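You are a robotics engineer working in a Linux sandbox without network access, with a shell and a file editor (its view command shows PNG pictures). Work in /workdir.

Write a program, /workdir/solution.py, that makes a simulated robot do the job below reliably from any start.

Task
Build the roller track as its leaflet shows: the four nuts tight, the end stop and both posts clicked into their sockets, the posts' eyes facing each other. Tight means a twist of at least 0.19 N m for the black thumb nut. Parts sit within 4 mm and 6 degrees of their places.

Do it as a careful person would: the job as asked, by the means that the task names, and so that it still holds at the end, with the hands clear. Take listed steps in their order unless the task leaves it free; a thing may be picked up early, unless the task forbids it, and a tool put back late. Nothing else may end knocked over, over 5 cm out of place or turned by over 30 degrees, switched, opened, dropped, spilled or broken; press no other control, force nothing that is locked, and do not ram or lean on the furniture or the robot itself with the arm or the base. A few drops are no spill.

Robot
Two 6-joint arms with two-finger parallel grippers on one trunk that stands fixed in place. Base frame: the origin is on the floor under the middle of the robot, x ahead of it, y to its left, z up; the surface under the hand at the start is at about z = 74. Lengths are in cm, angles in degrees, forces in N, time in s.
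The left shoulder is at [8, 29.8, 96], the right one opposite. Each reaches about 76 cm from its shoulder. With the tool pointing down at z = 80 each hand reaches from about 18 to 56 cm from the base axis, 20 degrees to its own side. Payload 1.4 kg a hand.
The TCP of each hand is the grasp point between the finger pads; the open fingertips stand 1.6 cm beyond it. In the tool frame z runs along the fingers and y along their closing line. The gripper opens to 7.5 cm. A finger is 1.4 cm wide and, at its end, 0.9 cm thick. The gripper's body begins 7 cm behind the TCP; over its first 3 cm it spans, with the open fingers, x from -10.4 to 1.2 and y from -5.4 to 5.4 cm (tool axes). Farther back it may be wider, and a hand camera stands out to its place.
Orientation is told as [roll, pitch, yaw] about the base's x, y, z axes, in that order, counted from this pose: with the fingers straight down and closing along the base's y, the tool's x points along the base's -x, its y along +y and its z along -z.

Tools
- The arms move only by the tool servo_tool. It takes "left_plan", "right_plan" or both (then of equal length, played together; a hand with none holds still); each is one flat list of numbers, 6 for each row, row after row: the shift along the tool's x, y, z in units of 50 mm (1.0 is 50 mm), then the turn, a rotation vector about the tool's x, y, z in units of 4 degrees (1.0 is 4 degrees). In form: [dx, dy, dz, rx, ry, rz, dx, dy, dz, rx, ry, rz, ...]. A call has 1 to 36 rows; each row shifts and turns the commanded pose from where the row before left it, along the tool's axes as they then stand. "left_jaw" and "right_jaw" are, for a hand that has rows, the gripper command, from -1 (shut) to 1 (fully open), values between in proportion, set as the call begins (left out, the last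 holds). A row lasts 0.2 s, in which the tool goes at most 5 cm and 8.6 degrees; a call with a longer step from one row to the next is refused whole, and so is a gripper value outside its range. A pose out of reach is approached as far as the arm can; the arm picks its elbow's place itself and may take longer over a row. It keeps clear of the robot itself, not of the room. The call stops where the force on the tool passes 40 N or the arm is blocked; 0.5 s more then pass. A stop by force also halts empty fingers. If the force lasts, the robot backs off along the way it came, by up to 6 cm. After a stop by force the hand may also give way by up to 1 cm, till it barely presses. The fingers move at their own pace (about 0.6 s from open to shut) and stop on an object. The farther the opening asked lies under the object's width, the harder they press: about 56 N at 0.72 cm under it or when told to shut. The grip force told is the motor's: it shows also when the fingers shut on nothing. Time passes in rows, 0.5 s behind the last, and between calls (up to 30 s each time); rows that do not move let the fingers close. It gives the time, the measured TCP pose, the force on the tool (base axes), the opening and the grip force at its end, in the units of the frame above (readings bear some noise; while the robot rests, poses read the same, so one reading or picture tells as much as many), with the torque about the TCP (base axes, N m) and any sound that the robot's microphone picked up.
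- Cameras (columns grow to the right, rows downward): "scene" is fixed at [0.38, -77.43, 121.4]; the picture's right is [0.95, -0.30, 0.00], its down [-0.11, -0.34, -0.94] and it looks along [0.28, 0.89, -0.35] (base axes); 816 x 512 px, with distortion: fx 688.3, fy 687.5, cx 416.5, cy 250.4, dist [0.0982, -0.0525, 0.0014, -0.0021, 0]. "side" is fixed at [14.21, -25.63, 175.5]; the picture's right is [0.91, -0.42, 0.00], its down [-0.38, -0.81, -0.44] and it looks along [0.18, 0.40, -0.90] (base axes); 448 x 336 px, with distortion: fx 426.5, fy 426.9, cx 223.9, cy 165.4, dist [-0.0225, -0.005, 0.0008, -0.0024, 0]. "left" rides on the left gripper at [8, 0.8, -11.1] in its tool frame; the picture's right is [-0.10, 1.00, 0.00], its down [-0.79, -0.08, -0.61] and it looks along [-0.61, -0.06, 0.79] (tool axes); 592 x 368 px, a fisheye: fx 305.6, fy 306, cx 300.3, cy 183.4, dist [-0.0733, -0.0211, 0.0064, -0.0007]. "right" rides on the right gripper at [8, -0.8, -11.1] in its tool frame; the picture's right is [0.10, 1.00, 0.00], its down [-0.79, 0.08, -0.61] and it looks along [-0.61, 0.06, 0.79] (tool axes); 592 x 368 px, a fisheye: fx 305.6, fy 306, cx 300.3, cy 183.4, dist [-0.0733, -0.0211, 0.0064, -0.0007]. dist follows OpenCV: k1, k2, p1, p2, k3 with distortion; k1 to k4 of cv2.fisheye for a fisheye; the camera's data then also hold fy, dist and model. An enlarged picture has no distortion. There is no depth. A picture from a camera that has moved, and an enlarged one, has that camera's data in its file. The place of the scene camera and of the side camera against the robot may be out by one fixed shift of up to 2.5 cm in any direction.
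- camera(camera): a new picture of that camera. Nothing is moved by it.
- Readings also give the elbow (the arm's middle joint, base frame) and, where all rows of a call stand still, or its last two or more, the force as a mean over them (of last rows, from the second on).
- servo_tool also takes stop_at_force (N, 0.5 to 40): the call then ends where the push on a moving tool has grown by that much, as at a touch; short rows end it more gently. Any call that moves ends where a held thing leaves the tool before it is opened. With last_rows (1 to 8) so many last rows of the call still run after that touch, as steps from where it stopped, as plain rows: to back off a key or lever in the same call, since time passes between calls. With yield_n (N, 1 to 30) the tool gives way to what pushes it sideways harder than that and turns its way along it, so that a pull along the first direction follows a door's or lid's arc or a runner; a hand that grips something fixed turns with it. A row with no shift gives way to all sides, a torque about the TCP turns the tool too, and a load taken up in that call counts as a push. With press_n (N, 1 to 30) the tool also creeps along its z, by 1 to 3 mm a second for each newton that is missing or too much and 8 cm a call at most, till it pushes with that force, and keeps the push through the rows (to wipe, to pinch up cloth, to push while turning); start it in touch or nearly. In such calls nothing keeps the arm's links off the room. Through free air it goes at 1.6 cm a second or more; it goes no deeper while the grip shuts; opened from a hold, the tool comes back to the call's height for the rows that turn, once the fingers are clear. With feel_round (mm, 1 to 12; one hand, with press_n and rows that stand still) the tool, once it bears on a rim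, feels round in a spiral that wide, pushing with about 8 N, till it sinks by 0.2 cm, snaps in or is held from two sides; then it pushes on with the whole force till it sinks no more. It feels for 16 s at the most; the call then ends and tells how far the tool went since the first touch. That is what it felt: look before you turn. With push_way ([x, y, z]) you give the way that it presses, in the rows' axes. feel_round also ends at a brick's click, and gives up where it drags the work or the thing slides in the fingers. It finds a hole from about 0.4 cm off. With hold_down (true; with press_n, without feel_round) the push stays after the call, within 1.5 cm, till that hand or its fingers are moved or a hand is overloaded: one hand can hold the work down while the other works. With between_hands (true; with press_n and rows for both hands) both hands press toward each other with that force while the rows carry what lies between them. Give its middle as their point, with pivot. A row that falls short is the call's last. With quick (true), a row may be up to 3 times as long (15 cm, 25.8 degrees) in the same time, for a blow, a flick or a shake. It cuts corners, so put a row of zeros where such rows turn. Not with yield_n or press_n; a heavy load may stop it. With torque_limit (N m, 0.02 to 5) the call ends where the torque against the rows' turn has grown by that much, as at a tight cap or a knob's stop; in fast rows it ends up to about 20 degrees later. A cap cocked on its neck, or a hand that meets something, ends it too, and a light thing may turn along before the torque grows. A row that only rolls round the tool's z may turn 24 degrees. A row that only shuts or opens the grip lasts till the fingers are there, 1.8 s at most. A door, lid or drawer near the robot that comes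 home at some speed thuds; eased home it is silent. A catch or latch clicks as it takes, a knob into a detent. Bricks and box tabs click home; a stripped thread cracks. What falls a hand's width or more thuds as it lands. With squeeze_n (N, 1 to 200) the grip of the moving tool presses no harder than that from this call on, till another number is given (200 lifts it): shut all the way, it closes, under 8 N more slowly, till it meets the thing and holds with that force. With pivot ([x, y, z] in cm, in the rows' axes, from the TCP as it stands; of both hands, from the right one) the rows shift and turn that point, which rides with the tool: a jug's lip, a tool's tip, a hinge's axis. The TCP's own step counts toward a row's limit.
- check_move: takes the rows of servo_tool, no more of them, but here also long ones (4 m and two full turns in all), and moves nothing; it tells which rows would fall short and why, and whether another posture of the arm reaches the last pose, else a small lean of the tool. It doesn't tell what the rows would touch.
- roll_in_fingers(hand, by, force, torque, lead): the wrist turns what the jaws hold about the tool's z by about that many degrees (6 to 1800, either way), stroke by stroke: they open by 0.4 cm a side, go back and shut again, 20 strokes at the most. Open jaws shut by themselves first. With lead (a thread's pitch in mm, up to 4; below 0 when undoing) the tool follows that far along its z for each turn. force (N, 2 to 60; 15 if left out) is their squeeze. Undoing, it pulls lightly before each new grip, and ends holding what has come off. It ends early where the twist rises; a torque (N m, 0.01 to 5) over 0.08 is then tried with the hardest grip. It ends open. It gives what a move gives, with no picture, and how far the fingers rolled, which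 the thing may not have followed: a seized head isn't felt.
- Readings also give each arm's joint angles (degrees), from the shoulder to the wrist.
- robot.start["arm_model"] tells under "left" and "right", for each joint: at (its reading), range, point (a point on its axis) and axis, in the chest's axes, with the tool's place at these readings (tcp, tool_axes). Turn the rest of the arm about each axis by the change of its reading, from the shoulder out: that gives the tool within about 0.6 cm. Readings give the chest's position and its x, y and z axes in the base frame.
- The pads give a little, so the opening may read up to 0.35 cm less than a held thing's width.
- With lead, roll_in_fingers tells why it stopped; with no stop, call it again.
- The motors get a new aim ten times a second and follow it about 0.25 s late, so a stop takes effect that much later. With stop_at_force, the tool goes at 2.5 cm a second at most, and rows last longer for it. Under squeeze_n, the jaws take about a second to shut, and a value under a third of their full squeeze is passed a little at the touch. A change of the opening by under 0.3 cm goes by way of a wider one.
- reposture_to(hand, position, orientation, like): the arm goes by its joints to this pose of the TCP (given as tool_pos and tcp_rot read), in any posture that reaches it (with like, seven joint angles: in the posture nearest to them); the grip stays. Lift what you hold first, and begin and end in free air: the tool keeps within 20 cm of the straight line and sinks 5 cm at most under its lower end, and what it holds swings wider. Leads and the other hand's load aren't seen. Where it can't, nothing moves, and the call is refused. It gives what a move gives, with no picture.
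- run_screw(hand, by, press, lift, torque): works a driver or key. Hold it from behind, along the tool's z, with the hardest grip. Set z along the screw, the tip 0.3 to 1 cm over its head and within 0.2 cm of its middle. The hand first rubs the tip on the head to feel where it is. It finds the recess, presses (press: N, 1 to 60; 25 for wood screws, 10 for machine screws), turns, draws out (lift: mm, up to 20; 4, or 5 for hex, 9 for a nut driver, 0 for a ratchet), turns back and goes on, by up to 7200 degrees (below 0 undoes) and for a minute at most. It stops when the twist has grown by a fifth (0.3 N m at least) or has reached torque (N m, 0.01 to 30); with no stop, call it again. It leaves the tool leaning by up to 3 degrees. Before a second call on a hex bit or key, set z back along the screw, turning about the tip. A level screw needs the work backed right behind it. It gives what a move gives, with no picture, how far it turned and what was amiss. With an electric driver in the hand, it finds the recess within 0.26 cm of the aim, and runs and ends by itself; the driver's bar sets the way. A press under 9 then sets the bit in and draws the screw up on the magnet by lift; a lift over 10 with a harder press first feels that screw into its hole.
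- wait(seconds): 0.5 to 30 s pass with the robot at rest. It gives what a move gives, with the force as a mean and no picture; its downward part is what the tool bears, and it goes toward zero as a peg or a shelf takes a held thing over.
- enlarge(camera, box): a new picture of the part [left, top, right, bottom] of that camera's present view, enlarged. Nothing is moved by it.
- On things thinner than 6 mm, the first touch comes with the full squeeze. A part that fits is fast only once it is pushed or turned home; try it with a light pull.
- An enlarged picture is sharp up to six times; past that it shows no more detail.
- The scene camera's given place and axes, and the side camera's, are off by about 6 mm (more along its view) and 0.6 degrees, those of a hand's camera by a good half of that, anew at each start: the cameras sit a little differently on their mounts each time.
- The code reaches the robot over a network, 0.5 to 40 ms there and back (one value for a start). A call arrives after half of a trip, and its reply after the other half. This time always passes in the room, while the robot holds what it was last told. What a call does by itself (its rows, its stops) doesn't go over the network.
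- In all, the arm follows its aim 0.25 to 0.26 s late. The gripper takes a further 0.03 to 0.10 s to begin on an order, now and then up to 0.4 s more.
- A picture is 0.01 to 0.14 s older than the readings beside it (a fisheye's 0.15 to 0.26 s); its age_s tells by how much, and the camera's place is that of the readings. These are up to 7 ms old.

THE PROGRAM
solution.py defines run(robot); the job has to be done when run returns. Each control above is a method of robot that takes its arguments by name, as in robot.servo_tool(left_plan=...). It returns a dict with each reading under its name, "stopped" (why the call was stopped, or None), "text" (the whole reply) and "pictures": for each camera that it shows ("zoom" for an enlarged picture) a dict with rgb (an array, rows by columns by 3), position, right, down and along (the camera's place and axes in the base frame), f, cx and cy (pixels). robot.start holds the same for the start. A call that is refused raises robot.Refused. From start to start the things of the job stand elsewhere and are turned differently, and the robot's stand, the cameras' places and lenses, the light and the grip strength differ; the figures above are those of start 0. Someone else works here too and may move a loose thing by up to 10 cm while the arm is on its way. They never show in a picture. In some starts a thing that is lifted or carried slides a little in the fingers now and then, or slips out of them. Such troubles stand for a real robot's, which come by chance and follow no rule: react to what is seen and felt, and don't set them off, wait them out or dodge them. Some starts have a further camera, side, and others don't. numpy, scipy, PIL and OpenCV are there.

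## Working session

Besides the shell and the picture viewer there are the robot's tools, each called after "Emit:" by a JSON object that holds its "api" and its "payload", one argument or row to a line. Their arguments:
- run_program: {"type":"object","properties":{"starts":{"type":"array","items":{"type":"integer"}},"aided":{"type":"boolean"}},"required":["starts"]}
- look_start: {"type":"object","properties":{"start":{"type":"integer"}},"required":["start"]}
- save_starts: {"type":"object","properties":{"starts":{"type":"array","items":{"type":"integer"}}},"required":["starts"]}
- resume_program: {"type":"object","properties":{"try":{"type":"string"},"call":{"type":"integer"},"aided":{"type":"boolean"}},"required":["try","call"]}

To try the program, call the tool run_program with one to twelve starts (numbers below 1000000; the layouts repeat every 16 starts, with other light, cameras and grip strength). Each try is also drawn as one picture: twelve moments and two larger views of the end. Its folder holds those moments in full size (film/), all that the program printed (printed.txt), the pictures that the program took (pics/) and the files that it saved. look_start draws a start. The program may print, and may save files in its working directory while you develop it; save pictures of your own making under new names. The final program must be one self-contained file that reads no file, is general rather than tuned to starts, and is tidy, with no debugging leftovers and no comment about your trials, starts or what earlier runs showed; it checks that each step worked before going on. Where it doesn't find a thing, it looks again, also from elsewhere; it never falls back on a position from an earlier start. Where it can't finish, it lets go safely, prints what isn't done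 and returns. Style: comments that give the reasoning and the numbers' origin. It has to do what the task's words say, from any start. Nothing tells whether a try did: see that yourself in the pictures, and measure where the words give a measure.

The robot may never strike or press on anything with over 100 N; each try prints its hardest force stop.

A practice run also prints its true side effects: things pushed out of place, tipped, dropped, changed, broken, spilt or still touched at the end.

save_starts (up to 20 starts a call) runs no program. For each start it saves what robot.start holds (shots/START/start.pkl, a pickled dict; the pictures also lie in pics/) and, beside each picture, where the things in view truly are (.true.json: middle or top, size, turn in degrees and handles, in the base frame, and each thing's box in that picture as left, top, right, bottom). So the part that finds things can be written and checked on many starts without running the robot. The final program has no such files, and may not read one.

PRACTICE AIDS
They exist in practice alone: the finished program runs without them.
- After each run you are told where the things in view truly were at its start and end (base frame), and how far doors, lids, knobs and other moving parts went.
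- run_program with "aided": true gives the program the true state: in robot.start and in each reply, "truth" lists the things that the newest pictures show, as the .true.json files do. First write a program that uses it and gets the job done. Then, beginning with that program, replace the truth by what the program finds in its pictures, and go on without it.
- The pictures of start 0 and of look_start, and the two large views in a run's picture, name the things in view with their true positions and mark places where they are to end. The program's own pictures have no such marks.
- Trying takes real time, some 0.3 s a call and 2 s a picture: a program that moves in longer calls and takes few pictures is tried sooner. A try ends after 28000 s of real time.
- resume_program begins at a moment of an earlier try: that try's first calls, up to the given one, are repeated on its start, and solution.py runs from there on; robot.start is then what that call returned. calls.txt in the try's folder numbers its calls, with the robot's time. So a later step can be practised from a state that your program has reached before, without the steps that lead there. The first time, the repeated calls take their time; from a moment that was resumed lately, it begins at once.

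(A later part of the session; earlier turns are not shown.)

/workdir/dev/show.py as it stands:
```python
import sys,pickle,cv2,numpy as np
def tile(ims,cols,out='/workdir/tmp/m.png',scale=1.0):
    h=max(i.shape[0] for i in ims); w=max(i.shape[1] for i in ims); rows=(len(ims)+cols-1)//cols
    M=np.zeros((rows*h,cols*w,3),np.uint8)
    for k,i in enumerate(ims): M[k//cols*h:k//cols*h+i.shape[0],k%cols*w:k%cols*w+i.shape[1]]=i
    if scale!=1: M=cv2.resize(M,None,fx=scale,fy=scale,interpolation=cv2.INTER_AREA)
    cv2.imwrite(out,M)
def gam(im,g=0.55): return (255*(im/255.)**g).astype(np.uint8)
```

```bash
cd /workdir; cat src/70* 
```

```text
# ------------------------------------------------------------------------------------------------ taking and setting

def snapped(arm):
    """Whether a part was heard to snap into its socket, and not to pop out again."""
    return "snap" in arm.heard.split("pop")[-1]


BEARING = 12  # N: a force that reads more than this is not the joints' friction alone
THREAD = 0.55  # how far over the rail a nut rests before it is turned
TIGHT = 0.4  # N m: the task's 0.19, up to 0.1 of the wrist's own friction in the reading, and as much for its noise


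class Hands(Planner):
    def locate(self, thing, view, rough):
        """Puts a resting thing, with all that it holds, where the view shows it; tells whether the view does."""
        group = [thing] + [t for t in self.things if t.holder is thing]
        spin = 0.01 if thing.kind == "nut" and tilt(thing.pose) < 45 else np.degrees(1 / thing.solid.radius)
        doubt = np.array([1, 1, 0.6, 0.7, 0.7, 0.6 * spin]) * (0.7 if rough else 0.25)
        if thing.holder:
            doubt[2:5] = 0.005, 0.03, 0.03
        if rough:
            fit = best_fit(group, [view], doubt, spread(0, 1, 0.8), self.things)
            if fit.score < 0.5:
                fit = max(fit, best_fit(group, [view], 1.5 * doubt, spread(0, 1, 1.7), self.things), key=lambda f: f.score)
        else:
            fit = Fit(group, [view], doubt, (0.3, 0.15, 0.08), self.things)
        LOG("locate", thing.kind, fit.x, fit.score, fit.count)
        if fit.score < least_score(thing.kind):
            return not rough and fit.count < 30  # too little of it is in view to tell
        thing.put(fit.pose, thing.holder)
        along = rough and thing.kind == "rail" and lengthwise(thing, view, self.others(thing))
        if along:
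            thing.local = thing.local @ shift(along)
            thing.put(best_fit(group, [view], doubt, [(x, 0, 0, 0, 0, 0) for x in (0, -0.6, 0.6)], self.things).pose, None)
        return True

    def find(self, arm, thing, rough):
        """Looks at a resting thing and at what holds it. Returns how far it is from where it was expected."""
        before, view = thing.bounds, arm.look(thing.bounds, 2.5 if rough or thing.holder else 1)
        for t, roughly in ((thing.holder, rough), (thing, rough and not thing.holder)):
            if t and not self.locate(t, view, roughly):
                raise Astray(t, "does not show where it was")
        return norm(thing.bounds - before).max()

    def berths(self, kind):
        """The empty places that holders have for a kind of part, as (holder, pose in it)."""
        places = {("bed", kind): SEATS.get(kind, []), ("rack", "plate"): IN_RACK, ("tray", "roller"): IN_TRAY}
        return [(holder, M) for holder in self.things for M in places.get((holder.kind, kind), [])
                if not self.occupant(holder, kind, M)]

    def occupant(self, holder, kind, place):
        return next((t for t in self.things if t.holder is holder and t.kind == kind
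                     and norm(t.local[:2, 3] - place[:2, 3]) < 1), None)

    def seek(self, thing):
        """Finds a thing anew, first within the 10 cm that someone may have moved it, and notes what holds it."""
        kind, before, things = thing.kind, thing.pose, self.things
        self.things = [t for t in things if thing not in (t, t.holder)]
        try:
            berths = [(holder, M @ shift(z=THREAD / 2 * (kind == "nut"))) for holder, M in self.berths(kind)]
            below, likely = thing.bounds * (1, 1, 0) + (0, 0, TABLE + 1), [before] + [holder.pose @ M for holder, M in berths]
            self.views = [self.close_view(below, yaw, 12) for yaw in (0, 60)]
            if kind == "plate":
                pose = self.lie_of_plate(below.mean(0), likely)
            else:
                found = self.gather(kind, 1, likely, True)[0]
                pose = self.lie_of(found) if kind == "nut" and found.middle[2] < TABLE + 3 else found.pose
        finally:
            self.things, self.views = things, []
        pose = pose @ Rz(180 * (LOOKS[kind][0] == 180 and pose[:3, 0] @ before[:3, 0] < 0))
        thing.put(pose, None)
        LOG("SOUGHT", kind, thing.middle, tilt(pose))
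        # A stop or post is set anew even if it stands in its socket, since only the snap tells that it is fast.
        for holder, M in berths if kind not in STANDING else ():
            if norm(apply(holder.pose @ M, thing.solid.middle) - thing.middle) < 0.6:
                thing.local, thing.holder = M, holder
                if holder is self.bed and kind != "nut" and not self.seated(thing, self.close_view(thing.bounds, 0, 5)):
                    thing.put(pose, None)

    def see_grip(self, plan, views):
        """Measures how the held thing sits in the fingers, which centre it and square it but for its pitch.

        The hand's own camera tells its distance and pitch poorly, so without a second view what was known before
        counts for much, unless it has clearly slid.
        """
        thing, tool = plan.thing, views[0].tool
        thing.local = plan.grip
        along = 0.3 if thing.kind == "rail" else 0.02  # a rail's ends are too far off to be seen well at the pick
        doubt = (along, 0.04, 0.02, 0.2, 0.15, 0.25) if len(views) == 1 else (0.2, 0.04, 0.2, 0.3, 1, 0.3)
        fit = Fit([thing], views, doubt, (0.25, 0.15, 0.08), self.things, tool)
        starts = [(x, 0, z, 0, pitch, 0) for x, z in ((0, 0), (0, 0.45), (0.4, 0.2), (-0.4, 0.2)) for pitch in (0, -2.5, 2.5)]
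        slid = best_fit([thing], views, (0.4, 0.04, 0.3, 0.3, 3, 0.3), starts, self.things, tool, 0.3)
        LOG("grip", fit.x, fit.each, "or", slid.x, slid.each)
        if slid.score > (1.05 if len(views) > 1 else 1.1 if thing.kind == "nut" else 1.25) * fit.score:
            fit = slid
        if fit is slid or len(views) > 1:
            plan.grip = step(fit.x * (1, 0, 1, 0, 1, 0)) @ plan.grip
        thing.put(fit.pose, plan.arm)

    def watch(self, arm, points):
        """The parked hand's view of the other's work, set right by the bed that it shows: a list of one or none."""
        watcher = self.other(arm)
        view = watcher.look(apply(inv(watcher.fix), np.vstack([points, self.bed.bounds])), 1)
        view.fix, view.beside = watcher.fix, gripper(arm.pose, arm.width, SOLID_FINGERS) + [(CAMERA, arm.pose)]
        group, frame = [self.bed] + [thing for thing in self.things if thing.holder is self.bed], view.pose
        frame[:3, 3] = self.bed.middle
        doubt = 1.5, 1.5, 0.4, 0.8, 0.8, 0.8
        fit = Fit(group, [view], doubt, (0.5, 0.2, 0.08), self.things, frame)
        for reach in (0.8, 1.8):
            if fit.score < 0.55:
                fit = max(fit, best_fit(group, [view], doubt, spread(0, 1, reach), self.things, frame), key=lambda f: f.score)
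        LOG("watch", fit.x, fit.score, fit.count)
        if fit.score < 0.45 or fit.count < 100:
            watcher.fix = np.eye(4)
            return []
        view.fix = watcher.fix = step(twist(inv(fit.move) @ view.fix))  # step keeps rounding errors from piling up
        return [view]

    def reach(self, plan, pose, width):
        """Hovers over a pose in the part's frame. Tells whether the part lies near enough to where the plan has it."""
        self.go(plan.arm, hover(plan.thing.pose @ pose), width=width)
        return self.find(plan.arm, plan.thing, True) < 1.5

    def pick(self, plan):
        arm, thing, grasp = plan.arm, plan.thing, plan.grasp
        M, top = thing.pose @ grasp.pick, apply(thing.pose, thing.solid.corners)[:, 2].max()
        near = grasp.pick @ shift(z=(top + 0.6 - apply(M, (0, 0, TIP))[2]) / M[2, 2])  # the fingertips just over the part
        self.missed.append(M)  # until it has worked
        for _ in range(3):
            arm.slide(thing.pose @ near, 1.5)
            moved = self.find(arm, thing, False)
            if moved > 1.5:
                raise Astray(thing, "has moved")
            if moved < 0.4:
                break
        arm.settle(thing.pose @ near, (0, 0, TIP), 0.15, 0.8)
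        M = thing.pose @ grasp.pick
        arm.slide(M, 1.5)
        if abs(arm.force[2]) > BEARING:
            arm.play([arm.q])
        else:
            arm.settle(M, (0, 0, TIP / 2), 0.12, 0.8, tries=2)
        LOG("down", twist(inv(M) @ arm.pose), arm.force)
        if norm(apply(arm.pose, (0, 0, TIP / 2)) - apply(M, (0, 0, TIP / 2))) > 0.6:
            raise Trouble("the hand does not get down to the " + thing.kind)
        # As a rolled hand shuts, its lower fingertip leaves the table; so it follows down, to keep the upper one low.
        sink = 0.02 * abs(grasp.roll) * (thing.kind in FLAT)
        arm.play([arm.inverse(shift(z=-sink) @ arm.forward(arm.goal))], 5, 0, squeeze_n=200)
        LOG("shut", arm.width, arm.reply[arm.side + "_grip_force"], twist(inv(M) @ arm.pose))
        if abs(arm.width - grasp.width + 0.1) > 0.35:
            raise Astray(thing, "is not rightly between the fingers, which shut to %.1f cm" % arm.width)
        self.missed.pop()
        plan.origin, plan.grip = M @ inv(grasp.hold), step(twist(inv(arm.pose) @ M) * (1, 0, 1, 0, 1, 0)) @ inv(grasp.hold)
        arm.held, arm.span, thing.holder, thing.local = thing, grasp.width, arm, plan.grip
        up = plan.origin[:3, 2] if thing.kind == "plate" and not plan.upright else np.array([0, 0, 1])
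        lifted = shift(*2.5 * up) @ M
        arm.slide(lifted if arm.margin(lifted) > -6 else shift(*unit(arm.base - M[:3, 3])) @ lifted, 1.3)  # in reach
        self.see_grip(plan, [arm.look(thing.bounds, 0.8)])

    def release(self, arm, holder):
        thing, arm.held = arm.held, None
        thing.put(thing.pose, holder)
        arm.jaws(arm.span + (1.5 if thing.kind in STANDING and holder else 0.7))  # a brush can pop a part out of its socket
        arm.back_off()

    def set_down(self, plan):
        """Stands the held part on its spot. The soft arm is aimed 0.3 cm too low, so that the part surely bears."""
        arm, thing = plan.arm, plan.thing
        self.go(arm, shift(z=2.5) @ plan.goal @ inv(thing.local))
        self.see_grip(plan, [arm.look(thing.bounds, 0.8)])
        M = plan.goal @ inv(thing.local)
        arm.slide(shift(z=1) @ M, 1.5)
        arm.settle(M, thing.local[:3, 3], 0.3, 1, 1.0, 2)
        arm.nudge(M, thing.local[:3, 3], 9, -0.3)
        LOG("set", twist(inv(plan.goal) @ thing.pose), arm.force)
        self.release(arm, None)
        if isinstance(plan.grasp, Tipper):  # it may have come to rest otherwise than meant
            self.lost.append(thing)
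        else:
            self.find(arm, thing, True)

    def take_over(self, arm, hold):
        """Takes a plate from the other hand. The arms disagree by millimetres and degrees, so it goes by its own picture."""
        giver = self.other(arm)
        plate = giver.held
        for _ in range(3):
            pose = plate.pose
            arm.slide(pose @ hold @ shift(z=-5.5), 2, width=4.5)
            view = arm.look(plate.bounds, 2)
            view.beside = gripper(giver.pose, giver.width, SOLID_FINGERS) + [(CAMERA, giver.pose)]
            starts = [(0, y, 0, roll, 0, 0) for y in (0, -0.7, 0.7) for roll in (0, -8, 8)]
            fit = best_fit([plate], [view], (0.4, 0.6, 0.4, 4, 1.5, 1.5), starts, self.things, pose @ shift(z=2.3))
            LOG("take over", arm.side, fit.x, fit.score, fit.count)
            pose = fit.pose if fit.score > 0.5 else pose
            arm.slide(pose @ hold, 1.5)
            arm.settle(pose @ hold, (0, 0, 0), 0.2, 1.5, tries=2)
            arm.jaws(0, 5, squeeze_n=200)
            giver.play([])  # tells if the plate has left it meanwhile
            LOG("shut", arm.width, giver.width, twist(inv(pose @ hold) @ arm.pose), arm.force, giver.force)
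            if abs(arm.width - 0.5) < 0.3:
                giver.held, arm.held, arm.span, plate.holder, plate.local = None, plate, 0.6, arm, inv(hold)
                giver.jaws(giver.span + 2.5)
                return giver.back_off(7)
            arm.jaws(4.5)
        raise Missing("one hand does not get the plate from the other")

    def turn_up(self, plan):
        """The other hand takes a plate that is held crosswise by its end, turns it notches up and hands it back."""
        arm, helper, lying = plan.arm, self.other(plan.arm), meeting(plan.arm, plan.grasp.lie)
        self.go(arm, lying @ inv(plan.thing.local))
        helper.travel(lying @ BY_END @ shift(z=-9), self.floor, width=4.5)
        self.take_over(helper, BY_END)
        helper.slide(meeting(arm, 0) @ BY_END, 2.5)
        self.take_over(arm, plan.upright.hold)
        plan.grasp, plan.upright, plan.origin, plan.grip = plan.upright, None, None, plan.thing.local
        self.see_grip(plan, [arm.look(plan.thing.bounds, 0.8)])

    def rake(self, plan, pull):
        """Puts the shut fingers behind a rail and draws it nearer."""
        arm, M = plan.arm, plan.thing.pose @ plan.hook
        arm.slide(M @ shift(z=-2.5), 1.5)
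        arm.settle(M @ shift(z=-2.5), (0, 0, TIP), 0.2, 1, tries=2)
        arm.slide(M, 1.5)
        LOG("hook", twist(inv(M) @ arm.pose), arm.force)
        self.lost.append(plan.thing)
        arm.slide(shift(*pull) @ M, 0.6)
        LOG("raked", twist(inv(shift(*pull) @ M) @ arm.pose), arm.force)
        arm.slide(shift(*pull * 0.9 + (0, 0, 4)) @ M, 1.5)
        plan.thing.local = plan.goal

    def misfit(self, thing, seat):
        """The steps of a part's ends from their places in the seat, in the bed's frame."""
        P = thing.solid.bounds[::2] * ((0, 1, 0) if thing.kind == "roller" else (1, 1, 0))
        return apply(inv(self.bed.pose) @ thing.pose, P) - apply(seat, P)

    def sight_seat(self, plan, rough=False):
        """One picture of the held part and the bed, which tells the one's place against the other."""
        thing, goal = plan.thing, self.bed.pose @ plan.seat
        view = plan.arm.look(np.vstack([thing.bounds, apply(goal, thing.solid.bounds),
                                        apply(goal, box(pair(4), pair(4), [0]))]), 1.5)
        if not (self.locate(self.bed, view, rough) or not rough and self.locate(self.bed, view, True)):
            raise Astray(self.bed, "does not show where it was")
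        self.see_grip(plan, [view] + self.watch(plan.arm, thing.bounds))

    def over_seat(self, plan, x=0.0, y=0.0, z=0.0):
        """The tool's pose that has the held part so far from its seat, along the bed's axes."""
        return self.bed.pose @ shift(x, y, z) @ plan.seat @ inv(plan.thing.local)

    def align(self, plan, aside):
        """Brings the held part to 0.4 cm over where it would meet its seat, and so far aside."""
        thing, part = plan.thing, PARTS[plan.thing.kind]
        sharp = np.array([0.5, 0.5, np.degrees(0.04 / norm(thing.solid.bounds[0, :2]))])
        for _ in range(4):
            off = self.misfit(thing, plan.seat) - (*aside, part.entry + 0.4)
            LOG("  off", off[[0, 3]].ravel(), plan.arm.force)
            if norm(off[:, :2]).max() < 0.6 * part.play and abs(off[:, 2]).max() < 0.3 or abs(plan.arm.force[2]) > BEARING:
                break
            square = norm((off - off.mean(0))[:, :2]).max() < 0.4 * part.play and np.ptp(off[:, 2]) < 0.2
            plan.arm.nudge(self.over_seat(plan, *aside, part.entry), thing.local[:3, 3], 9 if square else sharp, 0.4)

    def insert(self, plan):
        """Tries the part in its seat with light pecks, each aimed by a new picture, and lowers it once it goes in."""
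        arm, thing, part = plan.arm, plan.thing, PARTS[plan.thing.kind]
        self.go(arm, self.over_seat(plan, z=part.clear))
        arm.heard = ""
        self.sight_seat(plan, True)
        if thing.kind in STANDING:  # these come down clear of the nuts and rails, and in from outside
            out = unit(plan.seat[:2, 3]) * (2.4 if thing.kind == "stop" else 0.8)
            arm.slide(self.over_seat(plan, *out, part.clear), 1.5)
            arm.slide(self.over_seat(plan, *out, part.entry + 0.9), 1.5)
            self.sight_seat(plan)
            self.align(plan, out)
        arm.slide(self.over_seat(plan, z=part.entry + 0.6), 1.5)
        away = heading(inv(self.bed.pose) @ arm.pose)
        if thing.kind == "nut":  # it sinks only 0.45 cm, too little for pictures; so its collar first feels the stud's tip
            self.sight_seat(plan)
            self.peck(plan, apply(Rz(away), (0, 0.45, 0))[:2])
            arm.slide(self.over_seat(plan, z=part.entry + 0.6))
        # Later pecks go round the first one, beginning along the camera's direction, in which it is least sure.
        for reach, angle in [(0, 0)] * 3 + [(1, a) for a in (0, 180, 60, 240, 120, 300)] + [(0, 0)]:
            aside = apply(Rz(away + angle), (reach * part.play, 0, 0))[:2]
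            self.align(plan, aside)
            self.sight_seat(plan)
            self.peck(plan, aside)
            self.sight_seat(plan)
            LOG("peck", reach, angle, self.misfit(thing, plan.seat)[[0, 3]].ravel(), arm.force, arm.heard)
            if self.lower(plan):
                return
            arm.slide(self.over_seat(plan, *aside, part.entry + 0.6))
        raise Trouble("the %s does not go in" % thing.kind)

    def peck(self, plan, aside):
        """Lowers the held part, so far aside of its seat, to 0.5 cm under where it would meet it."""
        self.align(plan, aside)
        plan.arm.nudge(self.over_seat(plan, *aside, PARTS[plan.thing.kind].entry), plan.thing.local[:3, 3], 9, -0.5)
        plan.rim = max(plan.rim, plan.arm.pose[2, 3])
        LOG("landed", self.misfit(plan.thing, plan.seat)[[0, 3]].ravel(), plan.arm.force, plan.rim - plan.arm.pose[2, 3])

    def depth(self, plan):
        """How far the corners of the held part have gone in. For a nut the pictures may tell up to 0.15 cm too much."""
        depth = PARTS[plan.thing.kind].entry - self.misfit(plan.thing, plan.seat)[:, 2]
        return np.full(4, max(depth.mean() - 0.15, plan.rim - plan.arm.pose[2, 3])) if plan.thing.kind == "nut" else depth

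    def lower(self, plan):
        """Takes a part that has found its way in down to its seat; tells whether it got there."""
        arm, thing, depth = plan.arm, plan.thing, self.depth(plan)
        aside = norm(self.misfit(thing, plan.seat).mean(0)[:2])
        if thing.kind in STANDING:
            return depth.mean() > 0.12 and aside < 0.2 + max(depth.mean() - 0.25, 0) / 2 and self.click(plan)
        if depth.mean() > 0.08 and depth.min() < 0.25:  # the peck may only have fallen short
            arm.slide(shift(z=-0.3) @ arm.forward(arm.goal))
            depth = self.depth(plan) - 0.05  # the arm gives about so much
            LOG("deeper", depth[[0, 3]], arm.force)
        if thing.kind == "nut" or depth.min() < 0.25:  # a nut drops onto its thread by itself
            return depth.min() > 0.25 and aside < 0.55
        arm.slide(self.over_seat(plan, z=-0.1), 0.8, stop_at_force=15)
        self.sight_seat(plan)
        LOG("lowered", self.misfit(thing, plan.seat)[[0, 3]].ravel(), arm.force, arm.reply["stopped"])
        return self.misfit(thing, plan.seat)[:, 2].max() < 0.4

    def click(self, plan):
        """Presses a part straight into its socket, harder step by step and with a wiggle, till it snaps."""
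        arm, thing = plan.arm, plan.thing
        foot, force, height = thing.local[:3, 3], 4, self.misfit(thing, plan.seat)[:, 2].mean()
        while force <= 20 and not snapped(arm):
            wiggle = [(1, 0), (0, 1), (-1, 0), (0, -1), (0, 0)] if force > 4 else [(0, 0)]
            arm.bear(self.over_seat(plan, z=max(height - 0.1, 0)), foot, [(x, y, -force) for x, y in wiggle])
            before, height = height, self.misfit(thing, plan.seat)[:, 2].mean()
            LOG("press", force, self.misfit(thing, plan.seat)[[0, 3]].ravel(), arm.force, arm.heard)
            force += 4 * (before - height < 0.15)
            if height > 0.45 and norm(self.misfit(thing, plan.seat).mean(0)[:2]) > 0.35:  # it is sliding off the rim
                break
        arm.bear(self.over_seat(plan, z=height), foot, [(0, 0, 0)])
        self.sight_seat(plan)
        LOG("pressed", self.misfit(thing, plan.seat)[[0, 3]].ravel(), arm.force, arm.heard)
        if not snapped(arm) and self.depth(plan).min() > 0.5:
            plan.presses += 1
            if plan.presses == 1:
                self.grip_higher(plan)
                return self.click(plan)
            if plan.presses == 4:
                raise Trouble("the %s does not snap in" % thing.kind)
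        return snapped(arm)

    def grip_higher(self, plan):
        """Grips a part that stands loose in its socket 0.3 cm higher, in case a finger bears on a nut or rail beside it."""
        arm, thing, pose = plan.arm, plan.thing, plan.thing.pose
        arm.held = None
        arm.jaws(arm.span + 0.7)
        arm.nudge(arm.pose, (0, 0, 0), 9, 0.3)
        arm.jaws(0, 5)
        arm.held = thing
        plan.grip = thing.local = step(twist(inv(arm.pose) @ pose @ inv(plan.grip)) * (1, 0, 1, 0, 1, 0)) @ plan.grip
        LOG("higher", arm.width, self.misfit(thing, plan.seat)[[0, 3]].ravel(), inv(plan.grip)[:3, 3])

    def seated(self, thing, view):
        """Whether a view shows the part within the task's 0.4 cm of where it should be on the bed."""
        if not (self.locate(self.bed, view, False) or self.locate(self.bed, view, True)):
            return False
        fit = Fit([thing], [view], (0.2, 0.2, 0.2, 1, 1, 1), (0.3, 0.15, 0.08), self.things)
        off = norm(apply(fit.move, thing.bounds[::2]) - thing.bounds[::2]).max()  # at the corners of its underside
        LOG("placed", thing.kind, fit.x, fit.score, fit.count, off)
        return fit.score > (0.55 if thing.kind in ("plate", "rail") else 0.4) and off < 0.4  # long edges match by chance

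    def confirm(self, arm, thing):
        if not (self.seated(thing, arm.look(thing.bounds, 4)) or
                any(self.seated(thing, self.close_view(thing.bounds, yaw, 5)) for yaw in (0, 70))):
            raise Astray(thing, "is not in its seat")

    def tighten(self, nut, arm, poses):
        """Runs a nut down in strokes of the wrist, then twists it in small steps till the torque reads TIGHT."""
        LOG("stroke", arm.side, len(poses), tilt(poses[0]))
        self.go(arm, self.bed.pose @ poses[0] @ shift(z=-2.5), width=3.8)
        self.locate(self.bed, arm.look(nut.bounds, 4), True)
        arm.slide(shift(z=0.15) @ self.bed.pose @ poses[0])
        # Each stroke sinks a little more than the thread's 0.1 cm a turn, to keep the nut on it.
        path = [arm.inverse(shift(z=z) @ self.bed.pose @ M) for z, M in zip(np.linspace(0.15, 0, len(poses)), poses)]
        small_steps = [a + (b - a) * t for a, b in zip(path[:7], path[1:]) for t in (1 / 3, 2 / 3, 1)]
        snug = tight = False
        for k in range(6 + 400 // len(path)):  # the thread takes six turns; this allows nine
            arm.jaws(0, 5, squeeze_n=50 if snug else 22)  # at 22 N the fingers ride over the nut's corners near TIGHT
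            if arm.width < 1.9:
                raise Astray(nut, "is not on its stud")
            before = arm.torque[2], arm.width, apply(inv(self.bed.pose @ nut.local), arm.pose[:3, 3])
            if snug:
                for q in small_steps:  # the pads give so much that a step adds under 0.1 N m
                    earlier = arm.torque[2]
                    arm.play([q], 1)
                    LOG("  twist", q[5] - path[0][5], arm.q[5] - path[0][5], arm.torque, arm.heard)
                    tight = (earlier + arm.torque[2]) / 2 >= TIGHT
                    if tight:
                        break
                snug = arm.torque[2] > TIGHT / 2
                HOOK("tight", self, arm, path, tight)
            else:
                snug = not arm.play(path[1:], 1, torque_limit=0.22)
            LOG("turn", k, *before, "->", arm.torque[2], apply(inv(self.bed.pose @ nut.local), arm.pose[:3, 3]), arm.force, arm.reply["stopped"], arm.heard)
            arm.jaws(3.8)
            arm.restart()
            if tight:
                nut.local = shift(*nut.local[:2, 3], RAIL_TOP)
                return arm.back_off(3)
            done = np.argmin([abs(q[5] - arm.q[5]) for q in path])
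            arm.play(path[done::-1], 2)
            arm.rebase()
            if abs(arm.q - path[0]).max() > 0.5:
                arm.play(path[:1], 2)
        raise Trouble("the nut does not get tight")
```

```bash
cd /workdir; cat src/80*; cat dev/hooks.py dev/drop.py dev/e22.py dev/e17.py dev/u1.py dev/u3.py 
```

```text
# ---------------------------------------------------------------------------------------------------------------- job

MOVES, FAILURES = 16, 5  # for one seat; drags, relays and parts in the way can take half of these moves


class Job(Hands):
    def carry_out(self, plan):
        """Carries out a plan, unless the part turns out to lie elsewhere."""
        arm, thing = plan.arm, plan.thing
        if not plan.grasp:
            pull = apply(plan.goal, plan.hook[:3, 3]) - apply(thing.pose, plan.hook[:3, 3])
            if self.reach(plan, plan.hook, 0):
                self.rake(plan, pull)
        elif arm.held or self.reach(plan, plan.grasp.pick, plan.grasp.opening):
            if not arm.held:
                self.pick(plan)
            if plan.seat is None:
                return self.set_down(plan)
            if plan.upright:
                self.turn_up(plan)
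            self.insert(plan)
            self.release(arm, self.bed)
            thing.local = shift(z=THREAD * (thing.kind == "nut")) @ plan.seat
            if thing.kind in STANDING and not snapped(arm):
                raise Astray(thing, "has popped out of its socket")

    def fill(self, kind, seat):
        """Gets a part of a kind into a seat, and makes sure of it. After whatever goes wrong it takes stock and goes on."""
        plan, arm, relays, failures, self.stuck = None, self.arms[0], 0, 0, []
        for _ in range(MOVES):
            try:
                # A plate or roller stays in the hand for another try, as it would not stay put on the table.
                if arm.held and arm.held.kind in LOOSE:
                    self.put_away(plan)
                while self.lost:
                    self.seek(self.lost[0])
                    self.lost.pop(0)
                if not self.occupant(self.bed, kind, seat):
                    if not arm.held:
                        parts = [t for t in self.things if t.kind == kind and t.holder is not self.bed]
                        plan = self.next_move(sorted(parts, key=lambda t: norm(t.middle - self.arms[0].base)), seat, relays)
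                        arm = plan.arm
                        relays += plan.seat is None and plan.hook is None and plan.thing.kind == kind
                        LOG("RAKE", arm.side, plan.cost, plan.thing.middle, plan.hook[:3, 3], tilt(plan.hook), plan.goal[:2, 3], heading(inv(plan.thing.pose) @ plan.goal)) if not plan.grasp else LOG("PLAN", plan.thing.kind, arm.side, plan.cost, plan.thing.middle, plan.grasp.hold[:3, 3], "tilt %.0f" % tilt(plan.grasp.hold), "lean %.0f %.0f" % (tilt(plan.thing.pose @ plan.grasp.pick), tilt(plan.goal @ plan.grasp.hold)), plan.grasp.roll, plan.grasp.swivel, plan.goal[:2, 3] if plan.seat is None else "")
                    self.carry_out(plan)
                thing = self.occupant(self.bed, kind, seat)
                if thing:
                    if kind == "nut":
                        arm, poses = self.stroke(thing, arm)
                        self.tighten(thing, arm, poses)
                    return self.confirm(arm, thing)
            except Trouble as trouble:
                print("Trouble:", trouble)
                LOG("TROUBLE", trouble, arm.heard)
                self.free(trouble)
                CHECK(self, "trouble")
                failures += 1
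                if failures == FAILURES or isinstance(trouble, Missing):
                    break
        if arm.held and plan.origin is not None:
            self.put_away(plan)
        raise Trouble("a %s could not be put in" % kind)

    def free(self, trouble):
        """Notes what has gone astray, and takes an empty hand away from the work."""
        if isinstance(trouble, Astray) and trouble.thing not in self.lost:
            self.lost.append(trouble.thing)
        for arm in self.arms:
            if arm.held in self.lost:
                arm.held.put(arm.held.pose, None)
                arm.held = None
            if not arm.held and arm.pose[2, 3] < TABLE + 12:
                arm.jaws(arm.width + 0.8)
                arm.back_off()

    def put_away(self, plan):
        """Stands the held part on a free spot, or else where it came from."""
        arm, thing = plan.arm, plan.thing
        spots = self.spots(thing, SEATS[thing.kind][0]) if thing.kind in LOOSE else []
        M = self.best_goal(arm, thing, inv(thing.local), arm.span, spots, 25)[1]
        plan.goal = plan.origin if M is None else M @ thing.local
        self.set_down(plan)

    def inspect(self):
        """Looks at the finished track once more. Returns the parts that no view shows in their seats."""
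        doubtful = [thing for thing in self.things if thing.holder is self.bed and thing.kind != "plate"]  # rails hide those
        for yaw in (0, 70, -70):
            if doubtful:
                view = self.close_view(np.vstack([thing.bounds for thing in doubtful]), yaw, 3)
                doubtful = [thing for thing in doubtful if not self.seated(thing, view)]
        return doubtful

    def clear(self):
        """Takes both hands away. What could not be put away is first lowered where it is, till it touches."""
        for arm in sorted(self.arms, key=lambda arm: not arm.held):
            if arm.held:
                arm.slide(shift(z=TABLE - arm.held.bounds[:, 2].min()) @ arm.pose, 0.5, stop_at_force=BEARING)
                self.release(arm, None)
            self.park(arm)


def run(robot):
    job, steps = Job(robot), [(kind, seat) for kind in PARTS for seat in SEATS[kind]]
    try:
        job.survey()
        COMPARE(job); CHECK(job, "survey")
        while steps:
            job.fill(*steps[0])
            CHECK(job, "%s%d" % (steps[0][0], 16 - len(steps)))
            steps.pop(0)
        for thing in job.inspect():
            print("The last look does not show a %s in its seat." % thing.kind)
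    except (Trouble, robot.Refused) as trouble:
        print("Stopped:", trouble)
    print("Not done: " + ", ".join(kind for kind, _ in steps) if steps else "All parts are put in.")
    try:
        job.clear()
    except (Trouble, robot.Refused) as trouble:
        print("The hands are not drawn back:", trouble)

# ==== development hooks (not part of the final program) ====
import pickle as _pk, os as _os, time as _time, glob as _glob, traceback as _tb
np.set_printoptions(suppress=True,precision=2,linewidth=200,legacy='1.25')
_LOG=open('log.txt','w',buffering=1) if not globals().get('OFFLINE') else None
_NV=[0]; _SC=[]
def _clock(): return max([x.reply['clock'] for x in getattr(_SC[0],'arms',[])] or [0]) if _SC else 0
def LOG(*a):
    print('[%.1f v%d]'%(_clock(),_NV[0]-1),*[('%.2f'%x if isinstance(x,float) else x) for x in a],file=_LOG)
_START=int(_os.getcwd().split('start')[-1].split('_')[0]) if 'start' in _os.getcwd() else 0
if not globals().get('OFFLINE'):
    _vi=View.__init__
    def _vinit(self,arm,picture):
        _vi(self,arm,picture); self.index=_NV[0]; _NV[0]+=1; ts=_SC[0].things
        _os.makedirs('views',exist_ok=True)
        _pk.dump(dict(side=arm.side,width=arm.width,pic={**picture,'rgb':None},fix=getattr(arm,'fix',np.eye(4)),other=[(a.pose,a.width,a.held and ts.index(a.held)) for a in getattr(_SC[0],'arms',[]) if a is not arm],told_mount=arm.told_mount,mount=arm.mount,offsets=arm.offsets,base=arm.base,told_base=arm.told_base,first=arm.first,errors=arm.errors,lash=arm.lash,white=arm.white,clock=arm.reply['clock'],
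                      held=arm.held and (arm.held.kind,arm.held.local),hi=arm.held and ts.index(arm.held),things=[(t.kind if t.kind!='box' else 'nut',t.pose) for t in ts],holders=[ts.index(t.holder) if t.holder in ts else None for t in ts]),open('views/%d.pkl'%self.index,'wb'))
    View.__init__=_vinit
    _an=Arm.note; _AF=open('arm.txt','w',buffering=1)
    def _anote(self,reply):
        _an(self,reply)
        if hasattr(self,'aim'): print(reply['clock'],int(self.side=='left'),int(bool(reply.get('stopped'))),*np.r_[joints(self.aim),self.read,self.force,self.torque,self.width].round(3),file=_AF)
    Arm.note=_anote
    _si=Scene.__init__
    def _sinit(self,*a): _SC.append(self); self.things=[]; _si(self,*a)
    Scene.__init__=_sinit
def CHECK(job,name):
    "pickles the job's state for resume_program"
    robot=job.arms[0].robot; pics=[a.reply.get('pictures') for a in job.arms]
    class P(_pk.Pickler):
        def persistent_id(s,o):
            if o is robot: return 'robot'
            if isinstance(o,View) or o is not None and any(o is p for p in pics): return 'none'
            if isinstance(o,type) and globals().get(o.__name__) is o: return o.__name__
    with open('ck_%.2f_%s.pkl'%(_clock(),name.replace(' ','-')),'wb') as f: P(f).dump(job)
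    LOG('CHECK',name,'cpu %.0f'%_time.process_time())
def RESTORE(cls,robot,f=None):
    if f is None:
        fs=_glob.glob('/workdir/tmp/ck/%d_*.pkl'%_START); t=lambda f: float(f.split('_')[-1][:-4]); f=min(fs,key=lambda f:abs(t(f)-robot.start['clock'])); LOG('restored',f,robot.start['clock'])
    class U(_pk.Unpickler):
        def persistent_load(s,k): return robot if k=='robot' else None if k=='none' else globals().get(k,cls)
    job=U(open(f,'rb')).load(); job.__class__=cls; _SC[:]=[job]
    if not hasattr(job,'area'):
        for t in job.things: t.solid=SOLIDS[t.kind]
        for a in job.arms: a.span=0; a.fix=np.eye(4)
        job.missed=[]; job.stuck=[]; job.mark_off(job.clutter)
    for t in job.things:
        if t.kind not in ('box',): t.solid=SOLIDS[t.kind]
        if t.kind=='stand': job.stand=t
    for a in job.arms: a.miss=getattr(a,'miss',np.zeros(6))
    if not hasattr(job,'lost'): job.lost=[]
    return job
def COMPARE(job):
    T=_pk.load(open('/workdir/tmp/truth.pkl','rb'))[_START%16]; o=''
    for t in job.things:
        c=[(norm(t.middle[:2]-m[:2]),(heading(t.pose)-y+180)%360-180) for n,m,y in T if t.kind in n.replace('reflector post','reflector')]
        if c: d,a=min(c); o+=' %s %.1f'%(t.kind[:3],d)+(' (%.0f)'%a if t.kind in POSTS else '')
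    LOG('vs truth',o)
def SKIP(cls,robot):
    "takes the survey of this start from an earlier try"
    f=sorted(_glob.glob('/workdir/runs/*_start%d/ck_*_survey.pkl'%_START))[-1]; job=RESTORE(cls,robot,f)
    for a in job.arms: a.fix=np.eye(4); a.read=None; a.lash=np.zeros(6); a.note(robot.start); a.restart()
    return job
def HOOK(*a): pass
# practice only: opens the fingers some seconds after a pick, to try the recovery
_DROP={'after':None,'at':None}; _RNG=np.random.default_rng(_START*7+globals().get('SEED',0))
_pl=Arm.play
def _play(self,path,rest=3,width=None,**o):
    if self.held and _DROP['after'] is not None and self.held.kind==_DROP['kind']:
        if _DROP['at'] is None: _DROP['at']=self.reply['clock']+_DROP['after']
        n=int(max(_DROP['at']-_clock(),0)/0.2)
        if n<len(path):
            if n>0: _pl(self,path[:n],0,None,**o)
            t=self.held; self.held=None; _DROP.update(after=None,at=None)
            LOG('DROP',t.kind,t.middle,apply(inv(_SC[0].bed.pose),t.middle))
            _pl(self,[],4,self.span+2.2); self.held=t
            raise Astray(t,'slipped out of the fingers')
    return _pl(self,path,rest,width,**o)
Arm.play=_play
def ARM_DROP(kind,lo,hi): _DROP.update(kind=kind,after=_RNG.uniform(lo,hi),at=None)
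def _easy(job,kind): return sorted([t for t in job.things if t.kind==kind and t.holder is not job.bed],key=lambda t:norm(t.middle-job.arms[0].base))
def DROP_AND_LOOK(job,kind,seat,lo,hi,name):
    "one part is dropped on its way to the seat, looked at, and forgotten"
    relays=0
    for _ in range(6):
        job.stuck=[]; plan=job.next_move(_easy(job,kind),seat,relays); relays+=plan.seat is None
        if plan.seat is not None: ARM_DROP(kind,lo,hi)
        try:
            job.carry_out(plan)
            if plan.thing.holder is job.bed: _DROP.update(after=None); LOG('no drop'); return
        except Trouble as t:
            LOG('TROUBLE',t); job.free(t)
            if 'slipped' in str(t):
                thing=t.thing; job.lost.remove(thing); CHECK(job,name); job.things.remove(thing)
                v=[job.close_view(thing.bounds*(1,1,0)+(0,0,TABLE+1),yaw,12) for yaw in (0,60)]
                LOG('VIEWS',name,[x.index for x in v]); return
        if plan.arm.held: job.put_away(plan)
        while job.lost: job.seek(job.lost.pop(0))
_an2=Arm.note
def _capped(self,reply):
    _an2(self,reply)
    if reply['clock']>780: raise RuntimeError('practice cap')
Arm.note=_capped
def run(robot):
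    try:
        job=SKIP(Job,robot)
        for kind in ('plate','roller','rail'):
            for seat in SEATS[kind]: job.fill(kind,seat)
        CHECK(job,'rails')
        for k in range(4):
            if _clock()<720:
                try: DROP_AND_LOOK(job,'nut',SEATS['nut'][k],4,18,'n'+'abcd'[k])
                except Trouble as t: LOG('TROUBLE',t)
    except Exception: LOG(_tb.format_exc())
_run=run
_an2=Arm.note
def _capped(self,reply):
    _an2(self,reply)
    if reply['clock']>3300: raise RuntimeError('practice cap')
Arm.note=_capped
def run(robot):
    try: _run(robot)
    except Exception: LOG(_tb.format_exc()); print('CRASH',_tb.format_exc()[-300:])
from off import *
for r,idx in (('035_start72',[101,102]),('035_start72',[97,98]),('035_start63',[104,105]),('035_start63',[116,117])):
    V=load(r,idx); v=V[0]; print(r,[x.index for x in V])
    rail=[t for t in v.things if t.kind=='rail' and t.middle[2]>81][0]
    for x in np.arange(-1.5,1.6,0.3):
        f=Fit([rail],V,(0.02,0.04,0.2,0.3,1,0.3),(0.2,0.08),v.things,rail.pose@shift(x),np.zeros(6)) if 0 else None
        t=Thing('rail',rail.pose@shift(x)); f=Fit([t],V,(0.01,0.1,0.2,0.3,1,0.3),(0.2,0.08),[o for o in v.things if o is not rail])
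        print('  %.1f'%x,f.each,f.x)
from off import *
import re
exec(open('s1.py').read().split("SOLIDS['lying")[0].split('import re')[1]); exec(open('u2.py').read().split("if __name")[0].split('import re')[1])
SOLIDS['perched nut']=SOLIDS['nut']
LOOKS['perched nut']=(0,0.4,[("dark",drum([(0.6,0.9)],6)),("busy",drum([(1.1,0.9)],8))])
C=cases('035','n'); ims=[]
for i in map(int,sys.argv[1:]):
    d,name,idx=C[i]; job,thing,V=case(d,name,idx,'nut'); t0=time.time(); N=np.array(T[int(d[-2:])][1])
    H=[t for t in job.things if t.kind in BARE]; G=[]
    for r,rest in enumerate(RESTS['nut']):
        G+=[('t%d'%r,'nut',M) for M in candidates('nut',V,lambda P: job.vacant(P,job.things),6,rest,0.15)]
        for lift in (0.9,1.7,5.2):
            G+=[('p%d/%.1f'%(r,lift),'perched nut',M) for M in candidates('perched nut',V,lambda P: ~job.vacant(P,H),4,shift(z=lift)@rest,0.15)]
    t1=time.time(); R=sorted(((n,*vouch(k,V,M,job.things)) for n,k,M in G),key=lambda x:-x[1])
    print(i,d[-2:],name,'%.0f %.0f'%(t1-t0,time.time()-t1),' '.join('%s:%.2f(%.1f)'%(n,s,norm(N-Thing('nut',M).middle).min()) for n,s,M in R[:9]),flush=True)
```

```bash
cd /workdir; cp -r src tmp/src_035; cat tmp/ed.py; cat dev/off.py; cat dev/s1.py; cat dev/u2.py
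```

```text
def sub(f,a,b,n=1):
    f=f if '/' in f else __import__('glob').glob('/workdir/src/%s*'%f)[0]
    s=open(f).read(); assert s.count(a)>=1,(f,a); open(f,'w').write(s.replace(a,b,n))
def cut(f,a,b,new):
    "replaces from a up to (not including) b"
    f=f if '/' in f else __import__('glob').glob('/workdir/src/%s*'%f)[0]
    s=open(f).read(); i=s.index(a); j=s.index(b,i) if b else len(s); open(f,'w').write(s[:i]+new+s[j:])
import os; os.environ['OMP_NUM_THREADS']=os.environ['OPENBLAS_NUM_THREADS']='1'
import pickle,glob,time,sys,numpy as np,cv2
from show import tile,gam
OFFLINE=True
exec(compile(''.join(open(f).read() for f in sorted(glob.glob('/workdir/src/*.py'))),'src','exec'))
np.set_printoptions(suppress=True,precision=2,linewidth=200)
LOG=print
START=pickle.load(open('/workdir/shots/0/start.pkl','rb')); TRUTH=pickle.load(open('/workdir/tmp/truth.pkl','rb'))
class _R: start=START
def rundir(r): return glob.glob(f'/workdir/runs/{r}*')[0]
def load(r,idx=None,arms=None):
    d=rundir(r); fs=sorted(glob.glob(d+'/pics/*_zoom.png'),key=lambda f:int(os.path.basename(f).split('_')[0])); ms=sorted(int(os.path.basename(f)[:-4]) for f in glob.glob(d+'/views/*.pkl')); out=[]
    for i,f in zip(ms,fs[-len(ms):] if len(fs)>len(ms) else fs):
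        if idx is not None and i not in idx: continue
        m=pickle.load(open(f'{d}/views/{i}.pkl','rb'))
        a=Arm(_R,m['side']) if arms is None else arms.setdefault(m['side'],Arm(_R,m['side']))
        for k in('told_mount','mount','offsets','base','width'): setattr(a,k,m[k])
        a.lash=m.get('lash',np.zeros(6)); a.white=m.get('white'); a.told_base=m.get('told_base',m['base']); a.first=m.get('first',a.first); a.errors=m.get('errors',a.errors)
        v=View(a,{**m['pic'],'rgb':np.ascontiguousarray(cv2.imread(f)[:,:,::-1])}); v.meta=m; v.index=i
        v.things=[Thing(k,p) for k,p in m['things']]; out.append(v)
        for t,h in zip(v.things,m.get('holders',[])):
            if h is not None: t.put(t.pose,v.things[h])
        a.read=v.read; a.lash=np.zeros(6); a.fix=m.get('fix',np.eye(4))
        for M,w,h in m.get('other',[]):
            if h is not None:
                v.fix=a.fix; v.beside=gripper(M,w,SOLID_FINGERS)+[(CAMERA,M)]
                f=Fit([v.things[0]]+[t for t in v.things if t.holder is v.things[0]],[v],(1.5,1.5,1.5,.8,.8,.8),(1,.5,.2,.08),v.things); v.fix=inv(f.move)@v.fix
        if m.get('hi') is not None: a.held=v.things[m['hi']]; a.held.put(v.tool@m['held'][1],a)
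    return out
def draw(v,items=(),scale=1,g=0.8,label=None):
    im=cv2.resize(gam(v.rgb[:,:,::-1],g),None,fx=scale,fy=scale,interpolation=cv2.INTER_CUBIC if scale>1 else cv2.INTER_AREA)
    for t in items:
        m=Match(v,[t],np.eye(4),0.05,[x for x in items if x is not t])
        if not len(m.P): continue
        w=m.hits(np.eye(4))
        for p,k in zip(m.px,w): cv2.circle(im,tuple(np.round(((p+.5)*scale-.5)*8).astype(int)),7,(0,255,0) if k>0.3 else (255,0,255),-1,cv2.LINE_AA,3)
    cv2.putText(im,label or str(v.index),(3,14),0,.5,(0,0,255),1,cv2.LINE_AA); return im
def job_from(run,name,cls=None):
    g=dict(globals()); g['OFFLINE']=True; exec(open('/workdir/dev/hooks.py').read(),g)
    return g['RESTORE'](cls or globals().get('Job',Hands),None,sorted(glob.glob(rundir(run)+'/ck_*_%s.pkl'%name))[-1])
from off import *
import re
def cases(run,letters):
    out=[]
    for d in sorted(glob.glob('/workdir/runs/%s_start*'%run)):
        for name,a,b in re.findall(r'VIEWS (\w+) \[(\d+), (\d+)\]',open(d+'/log.txt').read()):
            if name[0] in letters: out.append((os.path.basename(d),name,[int(a),int(b)]))
    return out
def case(d,name,idx,kind):
    job=job_from(d,name); V=load(d,idx); 
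    thing=[t for t in job.things if t.kind==kind and not t.holder and t.bounds[:,2].min()>TABLE+2]
    thing=max(thing,key=lambda t:t.middle[2]); job.things.remove(thing); job.views=V
    return job,thing,V
SOLIDS['lying plate']=SOLIDS['plate']
NX=np.arange(-2,3)*PITCH
LOOKS['lying plate']=(360,0.5,[("busy",column(3.6)),("busy",box(NX,[0],[3.6])),("busy",box(pair(9.9),[0],(1,3.5))),("pale",box((-9,-5.4,-1.8,1.8,5.4,9),[0],(1,3.8))),("not busy",box((-8,-4,0,4,8),[0],[1.6]))])
LOOKS['plate']=(180,0.5,[("busy",column(4.2)),("busy",box(NX,[0],[4.2])),("pale",box((-9,-5.4,-1.8,1.8,5.4,9),[0],(2,4.4)))])
def refine(M,V,known,big):
    t=Thing('plate',M); frame=level(M); frame[:3,3]=t.middle
    starts=[(0,0,0,a,b,0) for a,b in ((0,0),(0,10),(0,-10),(20,0),(-20,0))] if big else [np.zeros(6)]
    return best_fit([t],V,(1.5,1.5,1.5,20,8,8),starts,known,frame,1.0)
if __name__=='__main__':
  ims=[]; C=cases('033','p')
  sel=list(map(int,sys.argv[1:])) or range(len(C))
  for i in sel:
    d,name,idx=C[i]; job,thing,V=case(d,name,idx,'plate'); t0=time.time()
    near=lambda P: norm((P-thing.middle)[:,:2])<14
    G=[('b',h.pose@M) for h,M in job.berths('plate')]
    for lift in (0,1.5,3,4.5):
        G+=[('u%.1f'%lift,M) for M in candidates('plate',V,near,2,shift(z=lift),0.15)]
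        G+=[('l%.1f'%lift,M) for M in candidates('lying plate',V,near,2,shift(0,3.6,lift+.3)@Rx(90),0.15)]
    t1=time.time()
    F=[(n,refine(M,V,job.things,False)) for n,M in G]
    F.sort(key=lambda x:-x[1].score); F+=[(n+'+',refine(f.pose,V,job.things,True)) for n,f in F[:3]]; F.sort(key=lambda x:-x[1].score)
    print(i,d[-2:],name,'%.0f %.0f'%(t1-t0,time.time()-t1),[(n,round(float(f.score),2),f.count,Thing('plate',f.pose).middle.round(1).tolist(),round(tilt(f.pose))) for n,f in F[:6:1]][::2],flush=True)
    im=draw(V[0],[Thing('plate',F[0][1].pose)],0.55,label='%d %s %s %.2f'%(i,d[-2:],name,F[0][1].score)); cv2.imwrite('/workdir/tmp/s_%02d.png'%i,im)
from off import *
import re
# truth at the end of run 035: bed (x,y,turn) and the nuts
T={60:((32.6,13.9,-88),[(38.4,-8.0,74.7),(35.8,24.8,82.1),(31.4,-0.4,75.2),(33.4,23.1,76.2)]),
61:((30.4,8.3,-90),[(26.7,-2.4,82.1),(47.9,-5.9,75.2),(37.0,24.0,74.7)]),
62:((43.9,24.3,-89),[(47.7,13.6,82.1),(52.9,22.7,74.9),(43.7,34.5,76.2),(40.5,13.5,82.1)]),
63:((32.3,15.2,-100),[(33.9,3.9,82.1)]),
66:((33.9,32.3,-95),[(33.6,43.2,75.7),(32.9,21.1,76.1),(38.4,42.7,82.1),(29.4,21.8,82.1)]),
67:((34.3,36.5,91),[(46.6,47.2,74.7),(38.1,25.8,82.1),(39.1,52.4,74.7),(28.9,29.6,75.7)]),
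68:((44.6,27.1,-90),[(33.3,19.6,74.7),(45.7,37.4,75.7),(44.2,47.2,74.7)]),
71:((32.1,19.2,-85),[(33.8,7.5,76.5),(27.5,29.5,83.1),(31.1,11.5,76.2),(30.8,26.2,75.7)]),
72:((29.9,24.7,-88),[(35.9,22.5,75.9),(37.0,7.1,74.7)])}
if __name__=='__main__':
  for s,(b,N) in T.items():
    B=shift(b[0],b[1],74)@Rz(b[2]); print(s,[apply(inv(B),n).round(1).tolist() for n in N])
```

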